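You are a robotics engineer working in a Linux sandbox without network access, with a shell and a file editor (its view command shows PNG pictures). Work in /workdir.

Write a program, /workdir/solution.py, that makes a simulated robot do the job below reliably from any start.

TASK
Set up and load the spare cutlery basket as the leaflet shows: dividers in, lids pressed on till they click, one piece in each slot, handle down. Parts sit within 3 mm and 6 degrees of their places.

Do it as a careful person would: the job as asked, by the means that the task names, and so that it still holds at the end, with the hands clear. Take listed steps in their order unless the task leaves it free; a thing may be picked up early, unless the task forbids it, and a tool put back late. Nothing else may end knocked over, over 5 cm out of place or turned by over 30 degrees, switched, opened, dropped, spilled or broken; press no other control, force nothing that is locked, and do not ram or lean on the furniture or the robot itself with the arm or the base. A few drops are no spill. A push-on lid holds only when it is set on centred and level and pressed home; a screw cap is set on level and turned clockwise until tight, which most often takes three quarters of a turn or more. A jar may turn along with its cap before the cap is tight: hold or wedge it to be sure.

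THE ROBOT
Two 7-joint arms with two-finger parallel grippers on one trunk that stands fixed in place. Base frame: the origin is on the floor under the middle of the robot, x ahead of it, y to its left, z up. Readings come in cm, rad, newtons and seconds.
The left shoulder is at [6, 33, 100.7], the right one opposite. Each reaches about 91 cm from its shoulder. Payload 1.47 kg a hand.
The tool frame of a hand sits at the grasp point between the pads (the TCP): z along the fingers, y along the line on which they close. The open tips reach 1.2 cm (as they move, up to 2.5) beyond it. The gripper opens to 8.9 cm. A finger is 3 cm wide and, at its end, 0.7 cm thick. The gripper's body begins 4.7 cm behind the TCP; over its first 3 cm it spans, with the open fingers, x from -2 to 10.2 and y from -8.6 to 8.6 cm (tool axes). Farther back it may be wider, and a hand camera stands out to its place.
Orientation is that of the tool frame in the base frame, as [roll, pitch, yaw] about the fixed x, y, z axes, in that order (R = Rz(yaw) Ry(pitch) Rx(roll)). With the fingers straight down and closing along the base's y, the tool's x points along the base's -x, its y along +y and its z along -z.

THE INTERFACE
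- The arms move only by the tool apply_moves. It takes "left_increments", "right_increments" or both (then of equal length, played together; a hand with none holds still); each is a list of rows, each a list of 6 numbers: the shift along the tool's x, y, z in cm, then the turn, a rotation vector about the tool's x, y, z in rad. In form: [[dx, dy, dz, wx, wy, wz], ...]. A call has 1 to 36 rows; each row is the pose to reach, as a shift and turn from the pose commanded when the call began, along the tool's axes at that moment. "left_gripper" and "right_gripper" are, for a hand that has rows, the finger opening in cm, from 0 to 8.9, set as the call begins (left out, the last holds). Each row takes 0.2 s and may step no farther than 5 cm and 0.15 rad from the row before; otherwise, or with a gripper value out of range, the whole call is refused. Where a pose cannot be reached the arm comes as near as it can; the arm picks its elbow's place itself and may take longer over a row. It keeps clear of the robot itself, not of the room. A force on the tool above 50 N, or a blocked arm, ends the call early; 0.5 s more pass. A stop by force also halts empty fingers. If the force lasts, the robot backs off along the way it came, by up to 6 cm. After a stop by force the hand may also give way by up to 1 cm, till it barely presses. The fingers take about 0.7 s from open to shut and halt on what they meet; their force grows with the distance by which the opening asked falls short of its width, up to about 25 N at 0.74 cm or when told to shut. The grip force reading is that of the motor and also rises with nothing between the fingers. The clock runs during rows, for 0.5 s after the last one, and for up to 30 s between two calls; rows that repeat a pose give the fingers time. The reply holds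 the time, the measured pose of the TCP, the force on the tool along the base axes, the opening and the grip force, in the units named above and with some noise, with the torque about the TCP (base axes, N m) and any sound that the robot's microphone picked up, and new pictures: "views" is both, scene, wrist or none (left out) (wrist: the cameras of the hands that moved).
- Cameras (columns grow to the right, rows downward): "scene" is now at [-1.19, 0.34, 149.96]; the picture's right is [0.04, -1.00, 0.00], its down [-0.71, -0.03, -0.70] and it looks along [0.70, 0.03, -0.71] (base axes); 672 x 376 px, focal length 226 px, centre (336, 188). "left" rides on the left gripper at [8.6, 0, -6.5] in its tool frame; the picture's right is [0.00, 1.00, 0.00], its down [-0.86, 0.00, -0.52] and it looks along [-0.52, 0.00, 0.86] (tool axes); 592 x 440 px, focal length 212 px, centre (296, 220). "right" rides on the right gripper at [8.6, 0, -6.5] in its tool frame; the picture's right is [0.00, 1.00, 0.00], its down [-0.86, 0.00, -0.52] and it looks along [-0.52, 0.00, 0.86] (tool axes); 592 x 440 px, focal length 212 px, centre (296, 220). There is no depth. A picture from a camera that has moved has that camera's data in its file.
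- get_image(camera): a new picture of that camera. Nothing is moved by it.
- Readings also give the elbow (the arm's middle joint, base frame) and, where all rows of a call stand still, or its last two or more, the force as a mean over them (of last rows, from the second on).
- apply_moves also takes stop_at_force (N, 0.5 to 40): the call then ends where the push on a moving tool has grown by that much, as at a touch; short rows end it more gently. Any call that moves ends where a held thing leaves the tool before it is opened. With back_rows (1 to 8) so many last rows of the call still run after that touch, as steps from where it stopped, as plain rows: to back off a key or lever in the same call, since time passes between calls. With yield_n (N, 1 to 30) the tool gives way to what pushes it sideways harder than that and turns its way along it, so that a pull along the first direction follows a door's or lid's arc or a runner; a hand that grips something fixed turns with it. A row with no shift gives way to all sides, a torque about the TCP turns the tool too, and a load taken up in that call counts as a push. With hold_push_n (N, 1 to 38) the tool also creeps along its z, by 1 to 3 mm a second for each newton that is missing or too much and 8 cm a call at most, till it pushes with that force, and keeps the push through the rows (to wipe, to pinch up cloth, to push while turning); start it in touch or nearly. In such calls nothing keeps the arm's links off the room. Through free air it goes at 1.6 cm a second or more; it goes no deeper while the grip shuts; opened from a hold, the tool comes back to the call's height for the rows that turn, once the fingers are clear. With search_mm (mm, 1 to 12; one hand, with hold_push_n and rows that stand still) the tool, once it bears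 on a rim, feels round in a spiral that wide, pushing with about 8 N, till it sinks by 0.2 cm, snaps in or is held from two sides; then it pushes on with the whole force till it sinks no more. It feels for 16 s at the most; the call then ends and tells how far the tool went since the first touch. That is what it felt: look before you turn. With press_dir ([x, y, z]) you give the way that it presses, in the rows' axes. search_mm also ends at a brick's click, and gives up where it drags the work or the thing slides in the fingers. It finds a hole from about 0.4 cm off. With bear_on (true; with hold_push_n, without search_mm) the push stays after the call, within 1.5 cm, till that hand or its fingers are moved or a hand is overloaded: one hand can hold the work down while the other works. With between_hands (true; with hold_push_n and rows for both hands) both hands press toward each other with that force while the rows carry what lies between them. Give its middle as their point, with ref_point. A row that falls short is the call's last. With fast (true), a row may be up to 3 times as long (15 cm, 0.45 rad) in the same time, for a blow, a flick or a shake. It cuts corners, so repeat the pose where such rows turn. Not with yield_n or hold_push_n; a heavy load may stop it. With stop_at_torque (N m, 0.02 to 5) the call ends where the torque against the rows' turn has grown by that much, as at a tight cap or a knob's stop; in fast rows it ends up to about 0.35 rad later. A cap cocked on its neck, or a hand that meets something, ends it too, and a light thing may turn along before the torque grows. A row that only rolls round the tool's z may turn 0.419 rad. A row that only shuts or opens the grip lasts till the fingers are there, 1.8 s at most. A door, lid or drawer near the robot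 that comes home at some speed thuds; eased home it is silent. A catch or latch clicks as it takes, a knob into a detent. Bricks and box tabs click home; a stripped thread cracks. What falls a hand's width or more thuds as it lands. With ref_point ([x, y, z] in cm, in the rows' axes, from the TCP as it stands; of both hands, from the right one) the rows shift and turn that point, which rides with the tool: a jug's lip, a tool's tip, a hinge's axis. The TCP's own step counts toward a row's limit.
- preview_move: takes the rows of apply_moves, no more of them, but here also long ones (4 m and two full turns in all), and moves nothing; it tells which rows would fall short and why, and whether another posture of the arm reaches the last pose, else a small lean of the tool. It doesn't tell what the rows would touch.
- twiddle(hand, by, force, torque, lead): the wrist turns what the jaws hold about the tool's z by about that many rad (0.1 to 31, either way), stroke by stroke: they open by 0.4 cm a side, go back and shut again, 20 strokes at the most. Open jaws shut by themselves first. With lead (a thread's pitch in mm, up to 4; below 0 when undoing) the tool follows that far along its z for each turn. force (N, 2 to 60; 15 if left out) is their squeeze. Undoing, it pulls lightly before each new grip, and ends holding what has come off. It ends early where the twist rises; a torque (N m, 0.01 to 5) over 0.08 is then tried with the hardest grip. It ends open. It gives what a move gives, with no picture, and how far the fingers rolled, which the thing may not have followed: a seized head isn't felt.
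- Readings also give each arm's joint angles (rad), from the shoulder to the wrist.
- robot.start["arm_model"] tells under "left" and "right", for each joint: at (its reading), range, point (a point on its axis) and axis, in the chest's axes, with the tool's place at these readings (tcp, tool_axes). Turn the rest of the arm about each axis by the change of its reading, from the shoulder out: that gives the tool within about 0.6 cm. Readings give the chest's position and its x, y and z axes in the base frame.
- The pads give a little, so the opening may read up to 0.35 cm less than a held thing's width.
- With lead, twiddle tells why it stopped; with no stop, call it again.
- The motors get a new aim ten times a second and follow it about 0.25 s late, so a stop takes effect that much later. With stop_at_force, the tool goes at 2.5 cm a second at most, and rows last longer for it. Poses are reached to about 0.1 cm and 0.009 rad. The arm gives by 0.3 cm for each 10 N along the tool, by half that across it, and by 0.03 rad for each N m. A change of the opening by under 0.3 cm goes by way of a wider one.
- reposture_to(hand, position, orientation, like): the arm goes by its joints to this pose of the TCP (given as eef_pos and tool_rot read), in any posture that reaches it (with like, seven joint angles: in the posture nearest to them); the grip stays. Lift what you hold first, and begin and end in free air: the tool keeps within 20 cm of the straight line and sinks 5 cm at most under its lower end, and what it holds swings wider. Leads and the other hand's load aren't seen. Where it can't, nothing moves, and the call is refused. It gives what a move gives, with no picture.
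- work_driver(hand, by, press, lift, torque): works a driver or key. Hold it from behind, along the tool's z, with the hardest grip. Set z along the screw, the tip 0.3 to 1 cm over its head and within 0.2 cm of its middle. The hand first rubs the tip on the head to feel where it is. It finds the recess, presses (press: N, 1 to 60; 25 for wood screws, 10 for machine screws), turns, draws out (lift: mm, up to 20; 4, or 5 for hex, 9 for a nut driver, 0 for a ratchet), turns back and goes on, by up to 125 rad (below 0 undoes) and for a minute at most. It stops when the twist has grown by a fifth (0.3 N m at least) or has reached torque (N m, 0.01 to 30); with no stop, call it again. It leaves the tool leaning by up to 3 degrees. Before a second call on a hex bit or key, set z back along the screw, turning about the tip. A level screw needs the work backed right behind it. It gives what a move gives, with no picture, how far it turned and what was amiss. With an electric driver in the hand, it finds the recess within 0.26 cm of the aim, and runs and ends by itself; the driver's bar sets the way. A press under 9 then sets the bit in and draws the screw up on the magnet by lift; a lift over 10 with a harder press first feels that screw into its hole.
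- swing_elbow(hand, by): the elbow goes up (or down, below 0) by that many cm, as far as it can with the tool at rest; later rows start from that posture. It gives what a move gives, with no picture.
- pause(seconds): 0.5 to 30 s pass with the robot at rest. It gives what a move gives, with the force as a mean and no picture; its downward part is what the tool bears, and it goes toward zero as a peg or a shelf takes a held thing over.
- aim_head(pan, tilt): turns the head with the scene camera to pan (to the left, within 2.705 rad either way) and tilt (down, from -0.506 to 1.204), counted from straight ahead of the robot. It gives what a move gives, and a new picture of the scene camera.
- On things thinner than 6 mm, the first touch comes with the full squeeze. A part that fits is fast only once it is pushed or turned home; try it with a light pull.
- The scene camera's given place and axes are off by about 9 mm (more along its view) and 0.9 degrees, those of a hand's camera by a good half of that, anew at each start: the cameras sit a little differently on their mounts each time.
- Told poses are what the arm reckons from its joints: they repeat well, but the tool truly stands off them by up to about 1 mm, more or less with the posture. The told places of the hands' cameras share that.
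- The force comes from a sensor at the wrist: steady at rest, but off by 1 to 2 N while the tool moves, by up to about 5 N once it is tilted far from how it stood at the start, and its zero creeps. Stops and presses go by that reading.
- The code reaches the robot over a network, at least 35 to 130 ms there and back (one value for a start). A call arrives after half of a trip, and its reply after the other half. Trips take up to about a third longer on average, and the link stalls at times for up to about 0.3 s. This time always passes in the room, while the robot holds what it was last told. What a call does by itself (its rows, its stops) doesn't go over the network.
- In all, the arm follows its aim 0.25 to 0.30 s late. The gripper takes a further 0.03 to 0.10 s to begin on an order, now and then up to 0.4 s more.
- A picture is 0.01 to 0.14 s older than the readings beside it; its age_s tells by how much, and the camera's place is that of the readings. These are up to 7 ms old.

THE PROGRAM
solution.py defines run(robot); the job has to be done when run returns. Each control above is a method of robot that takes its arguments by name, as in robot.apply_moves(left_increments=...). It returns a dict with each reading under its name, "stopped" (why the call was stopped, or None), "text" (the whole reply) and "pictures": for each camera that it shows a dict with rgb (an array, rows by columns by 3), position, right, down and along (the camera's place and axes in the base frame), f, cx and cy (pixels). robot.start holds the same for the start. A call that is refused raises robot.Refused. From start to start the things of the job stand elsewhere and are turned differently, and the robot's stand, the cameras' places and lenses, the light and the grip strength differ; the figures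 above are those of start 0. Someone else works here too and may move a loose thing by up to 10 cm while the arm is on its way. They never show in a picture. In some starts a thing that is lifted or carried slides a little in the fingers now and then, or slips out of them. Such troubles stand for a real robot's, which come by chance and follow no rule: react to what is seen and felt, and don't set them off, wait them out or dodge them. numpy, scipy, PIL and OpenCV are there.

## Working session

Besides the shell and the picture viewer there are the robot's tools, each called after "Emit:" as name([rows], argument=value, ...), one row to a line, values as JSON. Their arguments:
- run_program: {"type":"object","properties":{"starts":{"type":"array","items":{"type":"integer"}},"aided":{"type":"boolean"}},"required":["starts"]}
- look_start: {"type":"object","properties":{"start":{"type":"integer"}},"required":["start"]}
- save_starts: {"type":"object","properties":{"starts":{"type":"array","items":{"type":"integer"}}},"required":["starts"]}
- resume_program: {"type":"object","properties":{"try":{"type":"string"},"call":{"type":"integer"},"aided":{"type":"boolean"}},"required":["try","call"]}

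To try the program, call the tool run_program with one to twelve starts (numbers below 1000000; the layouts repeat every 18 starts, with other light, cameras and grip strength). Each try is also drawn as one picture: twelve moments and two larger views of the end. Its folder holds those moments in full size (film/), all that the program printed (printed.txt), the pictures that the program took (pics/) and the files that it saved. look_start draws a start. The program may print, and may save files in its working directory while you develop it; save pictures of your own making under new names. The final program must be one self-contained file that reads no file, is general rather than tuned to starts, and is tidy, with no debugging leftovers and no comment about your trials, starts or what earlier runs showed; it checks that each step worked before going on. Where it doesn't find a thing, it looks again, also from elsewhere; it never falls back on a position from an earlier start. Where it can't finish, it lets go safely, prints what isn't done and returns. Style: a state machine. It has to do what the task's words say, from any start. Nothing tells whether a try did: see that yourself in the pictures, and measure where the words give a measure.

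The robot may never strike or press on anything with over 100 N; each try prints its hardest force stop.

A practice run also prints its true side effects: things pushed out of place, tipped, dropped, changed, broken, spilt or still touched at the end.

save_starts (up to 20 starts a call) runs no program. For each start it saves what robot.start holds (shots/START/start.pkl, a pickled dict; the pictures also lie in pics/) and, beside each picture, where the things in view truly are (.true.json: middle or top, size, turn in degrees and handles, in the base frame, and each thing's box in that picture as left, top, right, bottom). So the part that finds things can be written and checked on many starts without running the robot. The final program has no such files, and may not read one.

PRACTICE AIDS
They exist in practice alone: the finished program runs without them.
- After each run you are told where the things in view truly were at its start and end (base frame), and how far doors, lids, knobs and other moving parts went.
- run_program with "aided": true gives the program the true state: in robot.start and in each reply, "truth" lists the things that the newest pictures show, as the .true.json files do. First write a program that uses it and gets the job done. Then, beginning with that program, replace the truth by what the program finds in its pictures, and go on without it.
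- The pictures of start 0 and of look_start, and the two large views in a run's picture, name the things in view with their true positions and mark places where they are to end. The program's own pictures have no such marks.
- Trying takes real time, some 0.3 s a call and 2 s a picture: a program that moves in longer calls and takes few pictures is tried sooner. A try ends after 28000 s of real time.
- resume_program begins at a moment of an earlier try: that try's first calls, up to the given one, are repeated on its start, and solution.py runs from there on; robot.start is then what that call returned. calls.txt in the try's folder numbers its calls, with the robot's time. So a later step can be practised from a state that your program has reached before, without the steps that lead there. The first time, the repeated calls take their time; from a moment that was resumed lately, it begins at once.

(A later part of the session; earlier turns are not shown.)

```bash
cd /workdir && ls && ls dev src && wc -l src/*.py && cat dev/build.py && cat dev/hooks.py
```

```text
dev
pics
runs
shots
solution.py
src
src_015
start0
tmp
dev:
ba.py
base0.py
bench.py
build.py
ed.py
edge0.py
edge1.py
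fake.py
hooks.py
kin.py
lib.py
meas.py
mont.py
pm.py
restore.py
sum.py
t1.py
t2.py
t3.py
t4.py
t5.py
t6.py
t7.py
vm.py

src:
a_head.py
b_model.py
c_vision.py
d_arm.py
e_bench.py
f_job.py
  116 src/a_head.py
  259 src/b_model.py
  343 src/c_vision.py
  281 src/d_arm.py
  100 src/e_bench.py
  469 src/f_job.py
 1568 total
import sys,glob
text=''.join(open(f).read() for f in sorted(glob.glob('/workdir/src/*.py')))
if len(sys.argv)>1:
    text+=open('/workdir/dev/hooks.py').read()+'\nSTOP = '+(sys.argv[2] if len(sys.argv)>2 else 'None')+'\n'
open('/workdir/solution.py','w').write(text)
compile(text,'solution.py','exec'); print(text.count('\n'),'lines')


# ================================================================ development hooks
import copyreg, glob, pickle, time, traceback, os
_LOG = open('log.txt', 'w', buffering=1)
import builtins
def print(*a, **k):
    builtins.print(*a, file=_LOG, **k)
    if a and not str(a[0]).startswith((' ', '==', 'real')): builtins.print(DEV['calls'], DEV['state'], *[str(x)[:110] for x in a], **k)
np.set_printoptions(suppress=True, linewidth=220, precision=2)
DEV = dict(calls=0, state='', shots=0, truth=[], job=None)
_KINDS = {'basket': BASKET, 'divider': DIVIDER, 'lid': LID, **{p.name: p for p in PIECES}}
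def _show(p): return np.round(np.r_[p[:3, 3], Rotation.from_matrix(p[:3, :3]).as_euler('xyz', degrees=True)], 2)
def _pack(o):
    if isinstance(o, (Basket, Divider, Lid, Piece)): return ('K', o.name)
    if isinstance(o, Part): return ('P', o.kind.name, o.pose)
    if isinstance(o, Step): return ('S', o.label)
    if isinstance(o, Box): return ('B', o.pose, o.half)
    if isinstance(o, Arm): return ('A', o.side)
    if isinstance(o, Plan): return ('N', [_pack(x) for x in o])
    if isinstance(o, Trouble): return ('T', type(o).__name__, str(o))
    if isinstance(o, list): return ('L', [_pack(x) for x in o])
    return ('V', o)
def _unpack(o, job):
    t = o[0]
    if t == 'K': return _KINDS[o[1]]
    if t == 'P':
        for p in job.bench.loose:
            if p.kind.name == o[1] and np.array_equal(p.pose, o[2]): return p
        return Part(_KINDS[o[1]], o[2])
    if t == 'S': return next(s for s in STEPS if s.label == o[1])
    if t == 'B': return Box(o[1], o[2])
    if t == 'A': return job.arms[o[1] == 'right']
    if t == 'N': return Plan(*[_unpack(x, job) for x in o[1]])
    if t == 'T': return globals()[o[1]](o[2])
    if t == 'L': return [_unpack(x, job) for x in o[1]]
    return o[1]
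def _save(job, state):
    link = job.arms[0].link
    d = dict(state=state, calls=DEV['calls'], time=link.readings['time'], model=link.readings['arm_model'],
             pose=link.readings['left_eef_pos'], readings={k: v for k, v in link.readings.items() if k not in ('pictures', 'truth')},
             job={k: _pack(v) for k, v in vars(job).items() if k not in ('arms', 'bench')},
             bench={k: _pack(v) for k, v in vars(job.bench).items()},
             arms=[{k: _pack(v) for k, v in vars(a).items() if k not in ('link', 'linkage')} for a in job.arms])
    pickle.dump(d, open(f"state_{DEV['calls']:04d}_{state}.pkl", 'wb'))
_call = Link.call
def _logged_call(self, control, **a):
    DEV['calls'] += 1
    r = _call(self, control, **a)
    if 'truth' in r and control == 'get_image': DEV['truth'] = r['truth']
    if control != 'get_image':
        h = a.get('hand') or ('left' if 'left_increments' in a else 'right')
        extra = [l for l in r['text'].split('\n') if not l.startswith(('left_', 'right_', 'chest', 'head', 'time', 'right joints', 'left joints', 'stops so far'))]
        print(f"  {DEV['calls']} t{r['time']:.0f}", h[0], control[:3], len(a.get(h + '_increments', [])) or '', r[h + '_eef_pos'], 'F', r[h + '_wrist_force'],
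              'w', r[h + '_gripper_width'], 'q', np.round(r[h + '_joint angles'], 1).tolist(), *[e[:260] for e in extra])
    return r
Link.call = _logged_call
_look = Arm.look
def _logged_look(self):
    picture = self.link.call("get_image", camera=self.side)["pictures"][self.side]
    job = DEV['job']
    name = f"v{DEV['calls']:04d}_{DEV['state']}_{self.side[0]}.pkl"
    other = job.other(self)
    pickle.dump(dict(picture={k: (np.asarray(v, np.uint8) if k == 'rgb' else v) for k, v in picture.items()}, tool=self.pose, opening=self.opening, correction=self.correction, truth=DEV['truth'],
                     basket=job.bench.basket, load=_pack(self.load), other=(other.pose, other.opening, _pack(other.load)), fitted=_pack(job.bench.fitted),
                     label=job.todo[0].label if job.todo else ''), open(name, 'wb'))
    print('  look', name)
    if job.todo and DEV['state'] not in ('search', 'calibrate', 'find_basket'):
        kind = job.todo[0].kind.name
        for t in DEV['truth']:
            if kind in t['name'] and np.linalg.norm(np.array(t['centre'])[:2] - self.pose[:2, 3]) < 13:
                print('     T', t['name'], t['centre'], t['yaw'], t['tilt'], t['foot_top_z'])
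        for arm in job.arms:
            if arm.load:
                k = arm.load.kind; mid = placed(arm.pose @ arm.load.pose, (k.length / 2, 0, 0) if k in PIECES else (0, 0, 3.65 if k is DIVIDER else 1.1))
                near = [t for t in DEV['truth'] if k.name in t['name'] and np.linalg.norm(t['centre'] - mid) < 3]
                for t in near: print('     HELD', k.name, 'truth - model', np.array(t['centre']) - mid, 'truth', t['yaw'], t['tilt'], 'model', _show(arm.pose @ arm.load.pose)[3:])
    return View(picture, self.pose, self.opening, self.correction)
Arm.look = _logged_look
_refine = refine
def refine(view, pose, kind, spread, screens=(), reach=8.0, pivot=np.eye(4)):
    fit = _refine(view, pose, kind, spread, screens, reach, pivot)
    if DEV['state'] != 'search':
        d = step_between(pose @ pivot, fit.pose @ pivot)
        mid = placed(fit.pose, ((kind.length / 2 if kind in PIECES else 0), 0, 0))
        print('     fit', getattr(kind, 'name', type(kind).__name__), 'share %.2f' % fit.share, 'moved', d[:3], np.degrees(d[3:]), 'at', mid, _show(fit.pose)[3:])
    return fit
_match = match_piece
def match_piece(views, pose, piece, pivot, *a, **k):
    out = _match(views, pose, piece, pivot, *a, **k); d = step_between(pose @ pivot, out @ pivot)
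    print('     match moved', d[:3], np.degrees(d[3:])); return out
_twist = twist_of
def twist_of(*a):
    t = _twist(*a); print('     twist %.1f' % t); return t
_calibrate = calibrate
def calibrate(views, basket):
    c, fit = _calibrate(views, basket)
    print('     calibration', _show(c), 'basket', _show(fit.pose), 'share %.2f' % fit.share, len(views))
    return c, fit
def _wrap(name):
    method = getattr(Job, name)
    def wrapped(self):
        DEV['state'] = name; _save(self, name)
        print(f"== {name} {self.todo[0].label if self.todo else ''} (call {DEV['calls']}, cpu {time.process_time():.0f}, real {time.time() - DEV['t0']:.0f})")
        if STOP and STOP(self, name): return State.DONE
        out = method(self)
        if name == 'search':
            for p in self.bench.loose: print('     loose', p.kind.name, _show(p.pose))
        if name == 'choose' and out is State.PICK:
            print('     plan', self.plan.arm.side, _show(self.plan.part.pose), self.plan[2:])
        return out
    setattr(Job, name, wrapped)
for _s in State:
    if _s is not State.DONE: _wrap(_s.name.lower())
def run(robot):
    DEV['t0'] = time.time()
    state = State.FIND_BASKET
    if 'arm_model' not in robot.start:
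        for f in sorted(glob.glob('/workdir/runs/*/state_*.pkl'), reverse=True):
            d = pickle.load(open(f, 'rb'))
            if abs(d['time'] - robot.start['time']) < 0.25 and np.allclose(d['pose'], robot.start['left_eef_pos'], atol=0.06) and d['state'] != 'recover': break
        else: raise SystemExit('no state')
        print('resuming', f)
        robot.start['arm_model'] = d['model']; DEV['calls'] = d['calls']
        job = Job(robot)
        for k, v in d['bench'].items(): setattr(job.bench, k, _unpack(v, job))
        for k, v in d['job'].items(): setattr(job, k, _unpack(v, job))
        for a, s in zip(job.arms, d['arms']):
            for k, v in s.items(): setattr(a, k, _unpack(v, job))
        state = State[d['state'].upper()]
    else:
        job = Job(robot)
    DEV['job'] = job
    job.run(state)
    print('real', time.time() - DEV['t0'], 'cpu', time.process_time())
```

```bash
cd /workdir && cat src/a_head.py src/b_model.py
```

```text
"""Set up and load the spare cutlery basket: dividers, lids, then the cutlery bay by bay.

Lengths are in cm.  A pose is a 4 x 4 matrix, in the base frame unless its name says otherwise.
"""
from collections import namedtuple
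from enum import Enum, auto
from itertools import product

import cv2
import numpy as np
from scipy.optimize import least_squares
from scipy.spatial.transform import Rotation


# ---------------------------------------------------------------- poses and boxes

Box = namedtuple("Box", "pose half")


def pose_of(place, axes):
    pose = np.eye(4)
    pose[:3, :3], pose[:3, 3] = axes, place
    return pose


def shift(x=0.0, y=0.0, z=0.0):
    return pose_of((x, y, z), np.eye(3))


def turn(axis, degrees):
    return pose_of((0, 0, 0), Rotation.from_euler(axis, degrees, degrees=True).as_matrix())


def nudge(step):
    """The pose for a shift and a rotation vector (six numbers)."""
    return pose_of(step[:3], Rotation.from_rotvec(step[3:6]).as_matrix())


def inverse(pose):
    return pose_of(-pose[:3, 3] @ pose[:3, :3], pose[:3, :3].T)


def step_between(first, second):
    """Shift and rotation vector from one pose to another, along the axes of the first."""
    change = inverse(first) @ second
    return np.r_[change[:3, 3], Rotation.from_matrix(change[:3, :3]).as_rotvec()]


def apart(first, second):
    """Distance and angle (degrees) between two poses."""
    step = step_between(first, second)
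    return np.linalg.norm(step[:3]), np.degrees(np.linalg.norm(step[3:]))


def placed(pose, points):
    return np.asarray(points, float) @ pose[:3, :3].T + pose[:3, 3]


def raised(pose, height):
    return shift(z=height) @ pose


def heading(pose):
    return np.degrees(np.arctan2(pose[1, 0], pose[0, 0]))


def levelled(pose, z):
    """The same place and heading, level at the height z."""
    return shift(*pose[:2, 3], z) @ turn("z", heading(pose))


def unit(vectors):
    return vectors / (np.linalg.norm(vectors, axis=-1, keepdims=True) + 1e-9)


def box(xs, ys, zs):
    spans = np.array([xs, ys, zs], float)
    return Box(shift(*spans.mean(1)), np.abs(spans[:, 1] - spans[:, 0]) / 2)


def boxes_at(pose, boxes, margin=0.0):
    return [Box(pose @ one.pose, one.half + margin) for one in boxes]


def hidden(eye, points, boxes):
    """Which points have a box between them and the eye."""
    covered = np.zeros(len(points), bool)
    for one in boxes:
        start = placed(inverse(one.pose), eye)
        ray = (points - eye) @ one.pose[:3, :3] + 1e-9
        ends = np.array([(-one.half - start) / ray, (one.half - start) / ray])
        enter, leave = ends.min(0).max(1), ends.max(0).min(1)
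        covered |= (0 < enter) & (enter < leave) & (enter < 0.99)
    return covered


def clearance(points, boxes):
    """The least distance from any point to any box, negative inside."""
    least = 99.0
    for one in boxes:
        out = np.abs(placed(inverse(one.pose), points)) - one.half
        gaps = np.linalg.norm(np.maximum(out, 0), axis=1) + np.minimum(out.max(1), 0)
        least = min(least, gaps.min())
    return least


def skin(boxes, spacing=0.8):
    """Points spread over the faces of some boxes."""
    points = []
    for one in boxes:
        ticks = [np.linspace(-half, half, int(2 * half / spacing) + 2) for half in one.half]
        grid = np.stack(np.meshgrid(*ticks), -1).reshape(-1, 3)
        points.append(placed(one.pose, grid[np.isclose(np.abs(grid), one.half).any(1)]))
    return np.vstack(points)


# ---------------------------------------------------------------- the parts and the hand

MAT_Z, MAT_THICKNESS = 74.8, 0.8

# Points on the edges of a part, each with the edge's direction, the way out of the part and the
# depth of the side wall below it.
Edges = namedtuple("Edges", "points along out wall")


def joined(parts):
    return Edges(*(np.concatenate(column) for column in zip(*parts)))


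def edge(start, end, out, count, wall=0.0):
    start, end = np.array(start, float), np.array(end, float)
    points = start + (np.arange(count)[:, None] + 0.5) / count * (end - start)
    return Edges(points, np.tile(unit(end - start), (count, 1)),
                 np.tile(np.array(out, float), (count, 1)), np.full(count, wall))


def rectangle(x, half_x, half_y, z, counts, wall, hole=False):
    """The edges of a level face or hole, short of its corners."""
    way, long_x, long_y = -1 if hole else 1, half_x - 0.12, half_y - 0.12
    sides = []
    for side in (1, -1):
        at_x, at_y = x + side * half_x, side * half_y
        sides.append(edge((x - long_x, at_y, z), (x + long_x, at_y, z), (0, way * side, 0), counts[0], wall))
        sides.append(edge((at_x, -long_y, z), (at_x, long_y, z), (way * side, 0, 0), counts[1], wall))
    return joined(sides)


def outline(solid, eye, rounding=0.15):
    """The silhouette of a bar with rounded edges, without an end whose face is turned to the eye."""
    core, sides = solid.half - rounding, []
    for axis in range(3):
        across = [other for other in range(3) if other != axis]
        for signs in ((1, 1), (1, -1), (-1, 1), (-1, -1)):
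            corner = np.zeros(3)
            corner[across] = signs
            middle, along = solid.pose[:3, 3] + corner * core, np.eye(3)[axis]
            out = unit(np.cross(along, middle - eye))
            out = out if out @ corner > 0 else -out
            if (out * corner)[across].min() >= 0 and corner[0] * unit(eye - middle)[0] < 0.28:
                middle, half = middle + rounding * out, along * (core[axis] - 0.08)
                sides.append(edge(middle - half, middle + half, out, 24 if core[axis] > 2 else 9))
    return joined(sides)


def within(x, y, half_x, half_y):
    return (np.abs(x) <= half_x) & (np.abs(y) <= half_y)


def finger_tip(opening):
    """How far the fingers end beyond the TCP; they swing on links."""
    return np.sqrt(5.5 ** 2 - (opening / 2 - 0.9) ** 2) - 3.0


def hand_boxes(opening):
    """Body, camera, fingers and links, in the tool frame."""
    tip, gap = finger_tip(opening), opening / 2
    knuckle_y, knuckle_z = 5.1 + 1.05 * gap - 0.06 * gap ** 2, -4.0 - 0.3 * gap - 0.075 * gap ** 2
    boxes = [box((-2.3, 2.7), (-5.1, 5.1), (-17, -4.8)), box((-5.5, -2.3), (-1.8, 1.8), (-12.3, -8)),
             box((7.2, 10.6), (-2.2, 2.2), (-10, -6.6)), box((2.7, 7.2), (-0.8, 0.8), (-12.5, -9))]
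    for side in (1, -1):
        boxes += [box((-1.5, 1.5), (side * gap, side * (gap + 0.7)), (tip - 1.2, tip)),
                  box((-1.5, 1.5), (side * gap, side * (gap + 1.4)), (tip - 4.9, tip - 1.2)),
                  box((-1.3, 1.3), (side * gap, side * (gap + 2.9)), (tip - 7.2, tip - 4.9)),
                  box((-0.7, 0.7), (side * (gap + 2), side * knuckle_y), (knuckle_z - 2, knuckle_z + 0.65))]
    return boxes


def hand_over(x, z, lean, depth=2.45):
    """A tool pose whose axis runs down through (x, 0, z), depth beyond the TCP.

    The fingers close along y and point toward +x by lean degrees; the camera is on the +x side.
    """
    return shift(x, 0, z) @ turn("y", -lean) @ turn("x", 180) @ shift(z=-depth)


def corner_drop(lean):
    """How far a leaning finger's lower corner lies below the middle of its tip."""
    return 1.5 * abs(np.sin(np.radians(lean)))


# A way to hold a part: the tool's pose in the part's frame, and how much less it is liked.
Grip = namedtuple("Grip", "tool dislike")

# Each kind of part below tells its colour (tint), its solid boxes, the edges to look for from an
# eye, and the grips that suit it where it lies.  A grey part's pattern is 1 on its pale top face,
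# which lies at the height top, and -1 on what is darker beside it.


class Basket:
    """Its frame lies under its middle, with x away from the robot and y toward its handle."""

    name, tint = "basket", "grey"
    floor, top = 0.4, 7.9
    bays, grooves = (9.0, 3.0, -3.0, -9.0), (6.0, 0.0, -6.0)
    body = [box((-6.55, 6.55), (-12.47, 12.47), (0, top)), box((-3.1, 3.1), (12.47, 14.9), (6.0, 7.4))]

    def __init__(self):
        self.boxes = [box((side * 5.75, side * 6.25), (y - 0.6, y + 0.6), (self.top, self.top + 0.7))
                      for side in (1, -1) for y in self.bays]
        ledge, end = self.top, self.top - 0.23
        self.rim = joined([one for side in (1, -1) for one in (
            edge((side * 6.55, -12.2, ledge), (side * 6.55, 12.2, ledge), (side, 0, 0), 60, 0.5),
            edge((side * 5.17, -11.7, ledge), (side * 5.17, 11.7, ledge), (-side, 0, 0), 50, 7.0),
            edge((-4.9, side * 12.47, end), (4.9, side * 12.47, end), (0, side, 0), 30, 0.8),
            edge((-4.9, side * 11.97, end), (4.9, side * 11.97, end), (0, -side, 0), 20, 7.0))])

    def edges(self, eye):
        return self.rim

    def pattern(self, x, y):
        rim = within(x, y, 6.4, 12.3) & ~within(x, y, 5.3, 11.8)
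        return 1.0 * rim - (within(x, y, 7.9, 13.6) & ~within(x, y, 6.8, 12.7))


class Divider:
    """Its frame lies under its middle, with x along it."""

    name, tint = "divider", "grey"
    top, width, opening = 7.3, 0.4, 2.4
    boxes = [box((-5.1, 5.1), (-0.2, 0.2), (0, top))]
    holder = [box((side * 3.0, side * 5.2), (-0.7, 0.7), (0, 1.5)) for side in (1, -1)]

    def edges(self, eye):
        return rectangle(0, 5.1, 0.2, self.top, (24, 8), self.top)

    def pattern(self, x, y):
        return 1.0 * within(x, y, 5.0, 0.14) - (within(x, y, 6.2, 0.75) & ~within(x, y, 5.3, 0.35))

    def grips(self, pose):
        return [Grip(hand_over(x, self.top - 2.3, lean), dislike)
                for x, lean, dislike in ((0.0, 15, 0.0), (-1.0, 28, 0.4))]


class Lid:
    """Its frame lies under its middle, with x along it; a block stands at each end."""

    name, tint = "lid", "grey"
    top, width, opening = 0.8, 2.8, 4.4
    slots = (3.25, 0.0, -3.25)
    boxes = [box((-5.25, 5.25), (-2.85, 2.85), (0, top)),
             box((5.25, 6.7), (-1.4, 1.4), (0, 2.2)), box((-6.7, -5.25), (-1.4, 1.4), (0, 2.2))]
    holder = []

    def edges(self, eye):
        return joined([rectangle(0, 5.25, 2.85, self.top, (22, 16), self.top)]
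                      + [rectangle(x, 0.575, 0.825, self.top, (4, 6), self.top, hole=True) for x in self.slots]
                      + [rectangle(x, 0.725, 1.4, 2.2, (3, 5), 2.2) for x in (5.97, -5.97)])

    def pattern(self, x, y):
        from_slot = np.min([np.abs(x - slot) for slot in self.slots], 0)
        plate = within(x, y, 5.1, 2.65) & ~within(from_slot, y, 0.7, 0.95)
        beside = within(x, y, 5.0, 4.0) & (np.abs(y) > 3.4)
        return 1.0 * plate - (beside | within(from_slot, y, 0.45, 0.7))

    def grips(self, pose):
        return [Grip(hand_over(-6.5, z, lean), dislike)
                for z, lean, dislike in ((1.3, 20, 0.0), (1.25, 30, 0.4), (1.15, 0, 0.5))]


class Head:
    """The steel of a piece of cutlery, by the corners (x, y) of half its outline."""

    tint, boxes = "grey", []

    def __init__(self, corners):
        corners = np.c_[corners, np.zeros(len(corners))]
        self.length, self.width = corners[-1, 0], 2 * corners[:, 1].max()
        self.rim = joined([edge(start * mirror, end * mirror, np.cross((0, 0, 1), unit(end - start)) * mirror,
                                int(np.linalg.norm(end - start) / 0.25) + 1)
                           for start, end in zip(corners, corners[1:]) for mirror in ((1, 1, 1), (1, -1, 1))])

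    def edges(self, eye):
        return self.rim


def fork_head(neck, shoulder, tines, tip, half_width):
    return Head([(neck, 0.28), (shoulder, 0.3), (tines, half_width), (tip, half_width - 0.12)])


def spoon_head(neck, middle, half_length, half_width):
    angles = np.linspace(np.pi - np.arcsin(0.3 / half_width), 0, 14)
    return Head([(neck, 0.28), *zip(middle + half_length * np.cos(angles), half_width * np.sin(angles))])


class Piece:
    """A kind of cutlery.  Its frame lies at the handle's end, x toward the head, z out of the hollow.

    The head is gripped at head_at, and bulges below the handle by bulge.
    """

    width, opening, half_thickness, on_rails = 1.35, 2.8, 0.45, 1.4

    def __init__(self, name, tint, handle, head, head_at, bulge):
        self.name, self.tint, self.handle, self.head, self.head_at = name, tint, handle, head, head_at
        self.length = length = head.length
        thick, half = self.half_thickness, head.width / 2
        tip = 0.65 * half if bulge else half
        self.boxes = [box((0, handle), (-self.width / 2, self.width / 2), (-thick, thick)),
                      box((handle, length - 1.0), (-half, half), (-thick - bulge, thick)),
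                      box((length - 1.0, length), (-tip, tip), (-thick, thick))]
        self.holder = [box((x - 0.3, x + 0.3), (-2.7, 2.7), (-self.on_rails, -thick)) for x in (1.3, handle + 0.7)]
        self.rivets = joined([edge((x + side, -0.08, 0.35), (x + side, 0.08, 0.35), (-np.sign(side), 0, 0), 5)
                              for x in (2.35, 7.18) for side in (0.16, -0.16)])

    def edges(self, eye):
        return outline(self.boxes[0], eye)

    def grips(self, pose):
        """By the handle, with the camera toward the head or away from it, just clear of the mat."""
        lowest = np.clip(MAT_Z + 0.15 - placed(pose, (4, 0, 0))[2], -0.95, -0.3)
        return [Grip(shift(x) @ turn("z", way) @ hand_over(0, lowest + corner_drop(lean), lean), dislike)
                for x, way, lean, dislike in ((3.8, 0, 28, 0.0), (4.0, 180, 0, 0.3), (4.0, 180, -15, 0.6))]

    def head_grips(self):
        """Across the head, leaning so that the piece can be stood on its handle from above."""
        return [Grip(turn("z", 180) @ hand_over(-self.head_at, 0, lean, depth=1.0), dislike)
                for lean, dislike in ((55, 0.0), (50, 0.3), (46, 0.8))]


BASKET, DIVIDER, LID = Basket(), Divider(), Lid()
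# How far the mouth of a slot lies above the basket's floor.
MOUTH = BASKET.top + LID.top - BASKET.floor


class Assembly:
    """The basket with the dividers and lids that are in it, as (kind, pose in its frame)."""

    tint = "grey"

    def __init__(self, parts):
        self.boxes, edges = list(BASKET.boxes), [BASKET.rim]
        for kind, pose in parts:
            own = kind.edges(None)
            self.boxes += boxes_at(pose, kind.boxes)
            edges.append(own._replace(points=placed(pose, own.points)))
        self.all = joined(edges)

    def edges(self, eye):
        return self.all


# One kind for each bay, from the basket's handle on.
PIECES = (Piece("dinner fork", "blue", 10.5, fork_head(11.2, 13.95, 15.2, 19.6, 1.26), 17.9, 0.0),
          Piece("soup spoon", "red", 10.5, spoon_head(11.2, 16.2, 2.8, 1.8), 16.3, 0.3),
          Piece("cake fork", "yellow", 9.6, fork_head(10.2, 10.9, 11.8, 15.2, 0.96), 14.0, 0.0),
          Piece("coffee spoon", "green", 9.6, spoon_head(10.2, 12.7, 2.1, 1.26), 12.7, 0.1))

# The leaflet's steps in their order; place is in the basket's frame.  Each bay is filled from the back.
Step = namedtuple("Step", "label kind place")
STEPS = ([Step(f"divider {index + 1}", DIVIDER, shift(0, y, BASKET.floor)) for index, y in enumerate(BASKET.grooves)]
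         + [Step(f"lid {index + 1}", LID, shift(0, y, BASKET.top)) for index, y in enumerate(BASKET.bays)]
         + [Step(f"{piece.name} {index + 1}", piece, shift(x, y, BASKET.floor) @ turn("y", -90))
            for piece, y in zip(PIECES, BASKET.bays) for index, x in enumerate(LID.slots)])
```

```bash
cd /workdir && cat src/c_vision.py
```

```text
# ---------------------------------------------------------------- seeing

# Weights of red, green and blue that bring a colour out against the brown mat and the wood.
TINTS = {"grey": (-0.5, 0, 1), "blue": (-0.5, 0, 0.5), "red": (0.45, -1, 0.55), "yellow": (-0.45, 1, -0.55),
         "green": (-0.45, 1, -0.55), "orange": (0.5, 0, -0.5)}
# The middle and half width of a colour's hues (degrees), and its least saturation.
HUES = {"blue": (224, 26, 0.30), "red": (-3, 15, 0.28), "yellow": (52, 16, 0.55), "green": (122, 44, 0.20)}

# A part's pose, and the share of its edges in view that the picture bears out.
Fit = namedtuple("Fit", "pose share")


class View:
    """A picture of a hand camera, with the camera's and the tool's pose."""

    def __init__(self, picture, tool, opening, correction):
        axes = np.array([picture["right"], picture["down"], picture["along"]], float).T
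        self.told = pose_of(picture["position"], Rotation.from_matrix(axes).as_matrix())
        self.camera, self.tool = self.told @ correction, tool
        self.focal, self.centre = picture["f"], np.array([picture["cx"], picture["cy"]]) - 0.5
        rgb = np.asarray(picture["rgb"], np.float32)
        self.rgb = cv2.GaussianBlur(rgb, (0, 0), 0.7)
        self.sharp = cv2.cvtColor(self.rgb, cv2.COLOR_RGB2YCrCb)
        self.hand = boxes_at(tool, [one for one in hand_boxes(opening) if one.pose[0, 3] < 2], 0.15)

    def project(self, points, camera=None):
        local = placed(inverse(self.camera if camera is None else camera), points)
        return local[..., :2] / np.maximum(local[..., 2:], 0.01) * self.focal + self.centre

    def on_level(self, pixels, z):
        """Where the rays through some pixels meet the level z."""
        rays = np.c_[(pixels - self.centre) / self.focal, np.ones(len(pixels))] @ self.camera[:3, :3].T
        return self.camera[:3, 3] + rays * (z - self.camera[2, 3]) / np.minimum(rays[:, 2:], -1e-3)

    def shows(self, points, boxes=(), camera=None):
        """Which points are in the picture, with neither the hand nor these boxes before them."""
        camera = self.camera if camera is None else camera
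        pixels = self.project(points, camera)
        inside = (pixels > 3).all(1) & (pixels < np.array(self.rgb.shape[1::-1]) - 4).all(1)
        return inside & ~hidden(camera[:3, 3], points, self.hand + list(boxes))

    def tint(self, name):
        return self.rgb @ np.array(TINTS[name], np.float32)

    def tint_at(self, name, points):
        return sample(self.tint(name), self.project(points)[None])[0]

    def coloured(self, name):
        """The pixels that have a handle's colour."""
        middle, width, least = HUES[name]
        red, green, blue = cv2.split(self.rgb)
        hue = np.degrees(np.arctan2(3 ** 0.5 * (green - blue), 2 * red - green - blue))
        saturation = np.ptp(self.rgb, axis=2) / (self.rgb.max(2) + 10)
        amount = self.tint(name) * ((np.abs((hue - middle + 180) % 360 - 180) < width) & (saturation > least))
        return amount > np.maximum(0.35 * cv2.dilate(amount, np.ones((9, 9))), 11)


def sample(image, pixels):
    pixels = pixels.astype(np.float32)
    return cv2.remap(image, pixels[..., 0], pixels[..., 1], cv2.INTER_CUBIC, borderMode=cv2.BORDER_REPLICATE)


def drops_across(image, pixels, normals, reach):
    """Offsets along each normal, in quarter pixels, and by how much the image falls there."""
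    offsets = np.arange(-reach - 0.5, reach + 0.51, 0.25)
    line = pixels[:, None] + offsets[:, None] * normals[:, None]
    sideways = (normals[:, ::-1] * (0.7, -0.7))[:, None]
    profile = (sample(image, line - sideways) + sample(image, line) + sample(image, line + sideways)) / 3
    return offsets[2:-2], profile[:, :-4] - profile[:, 4:]


def lock_on(image, pixels, normals, reach):
    """Offsets along the normals for the shift, turn and scale that best lay the edges on the image."""
    offsets, drops = drops_across(image, pixels, normals, 2 * reach)
    drops = np.clip(cv2.GaussianBlur(drops, (0, 0), sigmaX=3, sigmaY=0.01), -4, 12)
    arms = pixels - pixels.mean(0)
    arms /= np.sqrt((arms ** 2).sum(1).mean())
    effects = np.c_[normals, (arms[:, ::-1] * (1, -1) * normals).sum(1), (arms * normals).sum(1)]
    best, size = np.zeros(4), reach
    for count in (2 * int(reach / 1.5) + 1, 7):
        wide, narrow = np.linspace(-size, size, count), np.linspace(-size, size, 7) * (0.4 if size > 2 else 1)
        tries = best + np.stack(np.meshgrid(wide, wide, narrow, narrow), -1).reshape(-1, 4)
        columns = np.clip(np.rint((tries @ effects.T - offsets[0]) * 4).astype(int), 0, len(offsets) - 1)
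        scores = drops[np.arange(len(pixels)), columns].mean(1) - 0.02 * np.linalg.norm(tries, axis=1)
        best, size = tries[scores.argmax()], 1.5
    return effects @ best


def match_edges(view, camera, pose, kind, screens, reach):
    """Look for a part's edges in a picture: widely by its colour, or closely by sharp contrast.

    Gives the points found (part's frame), their pixels and normals, and how many were looked for.
    """
    edges = kind.edges(placed(inverse(pose), camera[:3, 3]))

    def seen(points):
        return view.project(placed(pose, points), camera)

    pixels = seen(edges.points)
    normals = unit(seen(edges.points + 0.01 * edges.along) - pixels)[:, ::-1] * (1, -1)
    normals *= np.sign(((seen(edges.points + 0.01 * edges.out) - pixels) * normals).sum(1))[:, None]
    beside = placed(pose, edges.points + 0.08 * edges.out + (0, 0, 0.03))
    own = boxes_at(pose, kind.boxes) if kind.tint == "grey" else []
    usable = view.shows(beside, list(screens) + own, camera)
    wall = ((seen(edges.points - edges.wall[:, None] * (0, 0, 1)) - pixels) * normals).sum(1)
    if reach < 2:
        usable &= (wall < 0.4) | (wall > 2.5)
    points, pixels, normals = edges.points[usable], pixels[usable], normals[usable]
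    if len(points) < 12:
        return points[:0], pixels[:0], normals[:0], len(edges.points)
    if reach < 2:
        offsets, drops = drops_across(view.sharp, pixels, normals, reach)
        strength, least = np.linalg.norm(drops, axis=2), 4.0
    else:
        tint = view.tint(kind.tint)
        pixels = pixels + normals * lock_on(tint, pixels, normals, reach)[:, None]
        offsets, strength = drops_across(tint, pixels, normals, 2.0)
        least = 2.5
    peak = strength[:, 1:-1].argmax(1) + 1
    before, top, after = (strength[np.arange(len(peak)), peak + step] for step in (-1, 0, 1))
    found = (top >= before) & (top >= after) & (top > least)
    offset = offsets[peak] + 0.125 * (before - after) / np.minimum(before - 2 * top + after, -1e-6)
    return points[found], (pixels + normals * offset[:, None])[found], normals[found], len(points)


def fit_edges(views, arrange, kind, spread, screens, reach, start=0.0):
    """Find the numbers for which a part's edges lie on those in the pictures.

    arrange(view, numbers) gives the camera's and the part's pose; spread is how far each number may
    lie from zero.  Gives the numbers and, for each view, the share of the edge points that agree.
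    """
    scaled = start / spread
    for radius in (reach, 3.0, 1.6, 1.3):
        matches = [match_edges(view, *arrange(view, scaled * spread), kind, screens, radius) for view in views]
        weight = 0.13 * np.sqrt(sum(len(match[0]) for match in matches) / len(views) + 1)

        def misses(values):
            gaps = []
            for view, (points, pixels, normals, _) in zip(views, matches):
                camera, pose = arrange(view, values * spread)
                gaps.append(((view.project(placed(pose, points), camera) - pixels) * normals).sum(1))
            return gaps

        def softened(values):
            gaps = np.concatenate(misses(values))
            return np.r_[gaps / (1 + (gaps / 0.4) ** 2) ** 0.25, weight * values]

        scaled = least_squares(softened, scaled, max_nfev=25).x
    shares = [(np.abs(gaps) < 0.9).sum() / match[3] for gaps, match in zip(misses(scaled), matches)]
    return scaled * spread, shares


def in_radians(spread):
    return np.r_[spread[:3], np.radians(spread[3:])]


def refine(view, pose, kind, spread, screens=(), reach=8.0, pivot=np.eye(4)):
    """Fit a part's pose to a picture; spread is in cm and degrees, along the pivot's axes in the part."""
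    def arrange(_, numbers):
        return view.camera, pose @ pivot @ nudge(numbers) @ inverse(pivot)

    numbers, shares = fit_edges([view], arrange, kind, in_radians(spread), screens, reach)
    return Fit(arrange(view, numbers)[1], shares[0])


def match_piece(views, pose, piece, pivot, spans, screens=(), head=True):
    """Try all slides and tilts of a piece in its upright plane; gives the pose that best fits the colours.

    spans are the most that it may have gone along its length, out of its face, and round the pivot.
    """
    ticks = [size * np.arange(-round(span / size), round(span / size) + 1) for span, size in zip(spans, (0.15, 0.2, 1))]
    steps = np.stack(np.meshgrid(*ticks), -1).reshape(-1, 3)
    changes = np.tile(np.eye(4), (len(steps), 1, 1))
    changes[:, :3, :3] = Rotation.from_euler("y", steps[:, 2:], degrees=True).as_matrix()
    changes[:, [0, 2], 3] = steps[:, :2]
    poses = pose @ pivot @ changes @ inverse(pivot)
    scores = -np.linalg.norm(steps * (1.0, 2.0, 0.15), axis=1)
    for view in views:
        handle = piece.edges(placed(inverse(pose), view.camera[:3, 3]))
        for tint, edges in [(piece.tint, handle), (piece.tint, piece.rivets)] + [("grey", piece.head.rim)] * head:
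            usable = view.shows(placed(pose, edges.points), screens)
            if usable.any():
                image, points, out = view.tint(tint), edges.points[usable], 0.17 * edges.out[usable]
                inner, outer = (sample(image, view.project(side @ poses[:, :3, :3].transpose(0, 2, 1)
                                                           + poses[:, None, :3, 3]))
                                for side in (points - out, points + out))
                scores += np.clip((inner - outer) / max(np.percentile(inner - outer, 99), 10), -0.3, 1).sum(1)
    return poses[scores.argmax()]


def lying_pose(view, pose, piece):
    """A piece's pose from close above; its size tells whether it lies on its rails, the mat or the table."""
    pose, middle = levelled(pose, pose[2, 3]), shift(piece.handle / 2)
    eye = placed(inverse(pose), view.camera[:3, 3])
    pose = match_piece([view], pose, piece, middle @ turn("x", -np.degrees(eye[1] / eye[2])), (1.4, 2.4, 0))
    return refine(view, pose, piece, (0.1, 0.3, 0.05, 0.01, 0.01, 1), reach=4.0, pivot=middle).pose


def twist_of(view, pose, piece):
    """By how many degrees a piece is turned about its length, from the slant of its handle's end."""
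    xs, ys = np.arange(-0.45, 0.6, 0.02), np.linspace(-0.45, 0.45, 11)
    face = np.stack(np.meshgrid(xs, ys, [piece.half_thickness], indexing="ij"), -1)[:, :, 0]
    colour = sample(view.tint(piece.tint), view.project(placed(pose, face)))
    off, on = colour[:5].mean(0), colour[-8:].mean(0)
    lengths = 0.02 * np.clip(1.6 * (colour - off) / np.maximum(on - off, 1) - 0.3, 0, 1).sum(0)
    eye = placed(inverse(pose), view.camera[:3, 3])
    return np.degrees(np.polyfit(ys, lengths, 1)[0] * eye[2] / eye[0])


def calibrate(views, basket):
    """How a camera truly sits on its mount, and the basket's pose, from several views of the rim.

    In each posture the hand may also stand a little off its readings.
    """
    def arrange(view, numbers):
        astray = shift(*numbers[12:].reshape(-1, 3)[views.index(view)])
        return astray @ view.told @ nudge(numbers), basket @ nudge(numbers[6:])

    spread = np.r_[in_radians((0.7, 0.7, 1.2, 1, 1, 1)), in_radians((0.7, 0.7, 0.02, 0.01, 0.01, 1)),
                   np.full(3 * len(views), 0.07)]
    numbers, shares = np.zeros(len(spread)), [0.0]
    for count in range(1, len(views) + 1):
        numbers, shares = fit_edges(views[:count], arrange, BASKET, spread, (), 18.0 if count == 1 else 10.0, numbers)
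    return nudge(numbers), Fit(arrange(views[0], numbers)[1], min(shares))


def scan(view, kind, centre, size, headings):
    """Where a grey part's pattern lies in a stretch of the table, as (likeness, pose), best first."""
    cell = 0.15 if kind is DIVIDER else 0.25
    xs, ys = (middle + np.arange(-half, half, cell) for middle, half in zip(centre, size))
    points = np.stack([*np.meshgrid(xs, ys, indexing="ij"), np.full((len(xs), len(ys)), MAT_Z + kind.top)], -1)
    coarse = points[::3, ::3]
    open_to_view = view.shows(coarse.reshape(-1, 3)).reshape(coarse.shape[:2]).astype(np.float32)
    mask = cv2.resize(open_to_view, points.shape[1::-1], interpolation=cv2.INTER_NEAREST)
    image = sample(view.tint("grey"), view.project(points)) * mask
    across, along = np.meshgrid(*[np.arange(-15, 15.01, cell)] * 2)
    best, best_heading = np.full(image.shape, -1.0), np.zeros(image.shape)

    def summed(picture, kernel):
        return cv2.filter2D(picture, -1, kernel, borderType=cv2.BORDER_CONSTANT)

    for degrees in headings:
        cos, sin = np.cos(np.radians(degrees)), np.sin(np.radians(degrees))
        signs = kind.pattern(cos * along + sin * across, cos * across - sin * along)
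        border = int(min(np.argwhere(signs).min(), len(signs) - 1 - np.argwhere(signs).max()))
        signs = signs[border:len(signs) - border, border:len(signs) - border]
        means, spreads, cover = [], 0.0, 1.0
        for kernel in ((signs > 0), (signs < 0)):
            kernel = (kernel / kernel.sum()).astype(np.float32)
            seen = np.maximum(summed(mask, kernel), 1e-3)
            means.append(summed(image, kernel) / seen)
            spreads = spreads + np.maximum(summed(image ** 2, kernel) / seen - means[-1] ** 2, 0)
            cover = np.minimum(cover, seen)
        contrast = means[0] - means[1]
        likeness = np.where(cover > 0.6, contrast / np.sqrt(contrast ** 2 + 2 * spreads + 100), -1)
        best_heading[likeness > best] = degrees
        best = np.maximum(best, likeness)
    peaks = np.argwhere((best > 0.4) & (best == cv2.dilate(best, np.ones((int(3 / cell) + 1,) * 2))))
    found = [(best[i, j], shift(xs[i], ys[j], MAT_Z) @ turn("z", best_heading[i, j])) for i, j in peaks]
    return sorted(found, key=lambda one: -one[0])


def guess_baskets(view, centre):
    """Rough poses that the basket may have, each with y toward the end that looks more orange."""
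    handle = [(x, y, 6.9) for x in (-1.5, 0, 1.5) for y in np.arange(13.4, 15.3, 0.3)]
    return [max((pose, pose @ turn("z", 180)),
                key=lambda one: np.percentile(view.tint_at("orange", placed(one, handle)), 80))
            for likeness, pose in scan(view, BASKET, centre, (30, 45), range(-88, 92, 4))[:3] if likeness > 0.5]


def find_handles(view, piece):
    """Rough poses of the pieces of one kind that lie on the table, by the colour of their handles."""
    z = MAT_Z + piece.on_rails
    count, labels = cv2.connectedComponents(view.coloured(piece.tint).astype(np.uint8))
    poses = []
    for label in 1 + np.flatnonzero(np.bincount(labels.ravel(), minlength=count)[1:] > 60):
        points = view.on_level(np.argwhere(labels == label)[:, ::-1].astype(float), z)[:, :2]
        along, across = np.linalg.eigh(np.cov(points.T))[1].T[::-1]
        (start, end), (left, right) = (np.percentile(points @ axis, (0.5, 99.5)) for axis in (along, across))
        if 0.8 < (end - start) / piece.handle < 1.2 and 0.7 < right - left < 2.6:
            middle = along * (start + end) / 2 + across * (left + right) / 2
            poses.append(shift(*middle, z) @ turn("z", np.degrees(np.arctan2(along[1], along[0])))
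                         @ shift(-piece.handle / 2))
    return poses


def head_likeness(view, piece, pose):
    """How much greyer the place of the head is than the table just beside it."""
    def greyness(across):
        lengths = np.linspace(piece.handle + 0.4, piece.head_at, 16)
        points = placed(pose, [(x, side * across, 0) for x in lengths for side in (1, -1)])
        red, _, blue = sample(view.rgb, view.project(points)[None])[0].T
        return np.where(view.shows(points), (blue - red) / (blue + red + 20), np.nan)

    gain = greyness(0.12) - greyness(piece.head.width / 2 + 0.5)
    return np.nanmedian(gain) if np.isfinite(gain).sum() > 8 else 0.04


def has_colour(view, kind, pose):
    """Whether the top face of a part at this pose has the part's colour."""
    if kind in PIECES:
        face = placed(pose, [(x, 0, kind.half_thickness) for x in (1, 3.5, 5, 6, 8.5)])
        return np.median(view.tint_at(kind.tint, face)) > 8
    face = placed(pose, [(x, 0, kind.top) for x in (-4.5, -2.2, -1.2, 1.2, 2.2, 4.5)])
    red, _, blue = np.median(sample(view.rgb, view.project(face)[None])[0], axis=0)
    return 0.85 * red < blue < 1.45 * red + 10


def stands_out(view, piece, pose):
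    """Whether a piece's handle shows above the grey lid: by its own colour, or in shadow by any pure one."""
    face = placed(pose, [(MOUTH + x, y, piece.half_thickness) for x in (0.5, 0.75, 1.0) for y in (-0.3, 0, 0.3)])
    rgb = sample(view.rgb, view.project(face)[None])[0]
    return np.median(np.ptp(rgb, axis=1) / (rgb.max(1) + 15) + view.tint_at(piece.tint, face) / 50) > 0.6


def find_parts(view, kind, centre, size, basket, expected=None):
    """The poses of the loose parts of one kind in a stretch of the table, the surest first.

    Only a close look, at a part that is expected there, tells its height and how it tilts.
    """
    screens, fits = boxes_at(basket, BASKET.body), []
    hints, free = ([], 0.1) if expected is None else ([expected], 1.0)
    if kind in PIECES:
        for pose in find_handles(view, kind) + hints:
            fit = refine(view, pose, kind, (1, 1, 0.6 * free, 2 * free, 3 * free, 5), screens, 5.0,
                         shift(kind.handle / 2))
            both = (fit.pose, fit.pose @ shift(kind.handle) @ turn("z", 180))
            fits.append(Fit(max(both, key=lambda one: head_likeness(view, kind, one)), fit.share))
    else:
        step, spread = (6, (1, 1, 0.5, 3, 3, 6)) if kind is LID else (3, (1, 1, 0.05, 0.1, 0.3, 3))
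        guesses = [pose for likeness, pose in scan(view, kind, centre, size, range(0, 180, step))[:12] if likeness > 0.75]
        for pose in guesses + hints:
            if clearance(placed(pose, [(0, 0, 1)]), screens) > 2.5:
                fits.append(refine(view, pose, kind, spread, screens, 4.0))
    poses, least = [], 0.3 if kind in PIECES else 0.85 if kind is DIVIDER and expected is None else 0.6
    for pose, share in sorted(fits, key=lambda fit: -fit.share):
        middle = placed(pose, [kind.boxes[0].pose[:3, 3]])
        taken = [one for other in poses for one in boxes_at(other, kind.boxes)]
        inside = (np.abs(middle[0, :2] - centre) < size).all()
        if share > least and inside and has_colour(view, kind, pose) and clearance(middle, screens + taken) > 0.5:
            poses.append(pose)
    return poses
```

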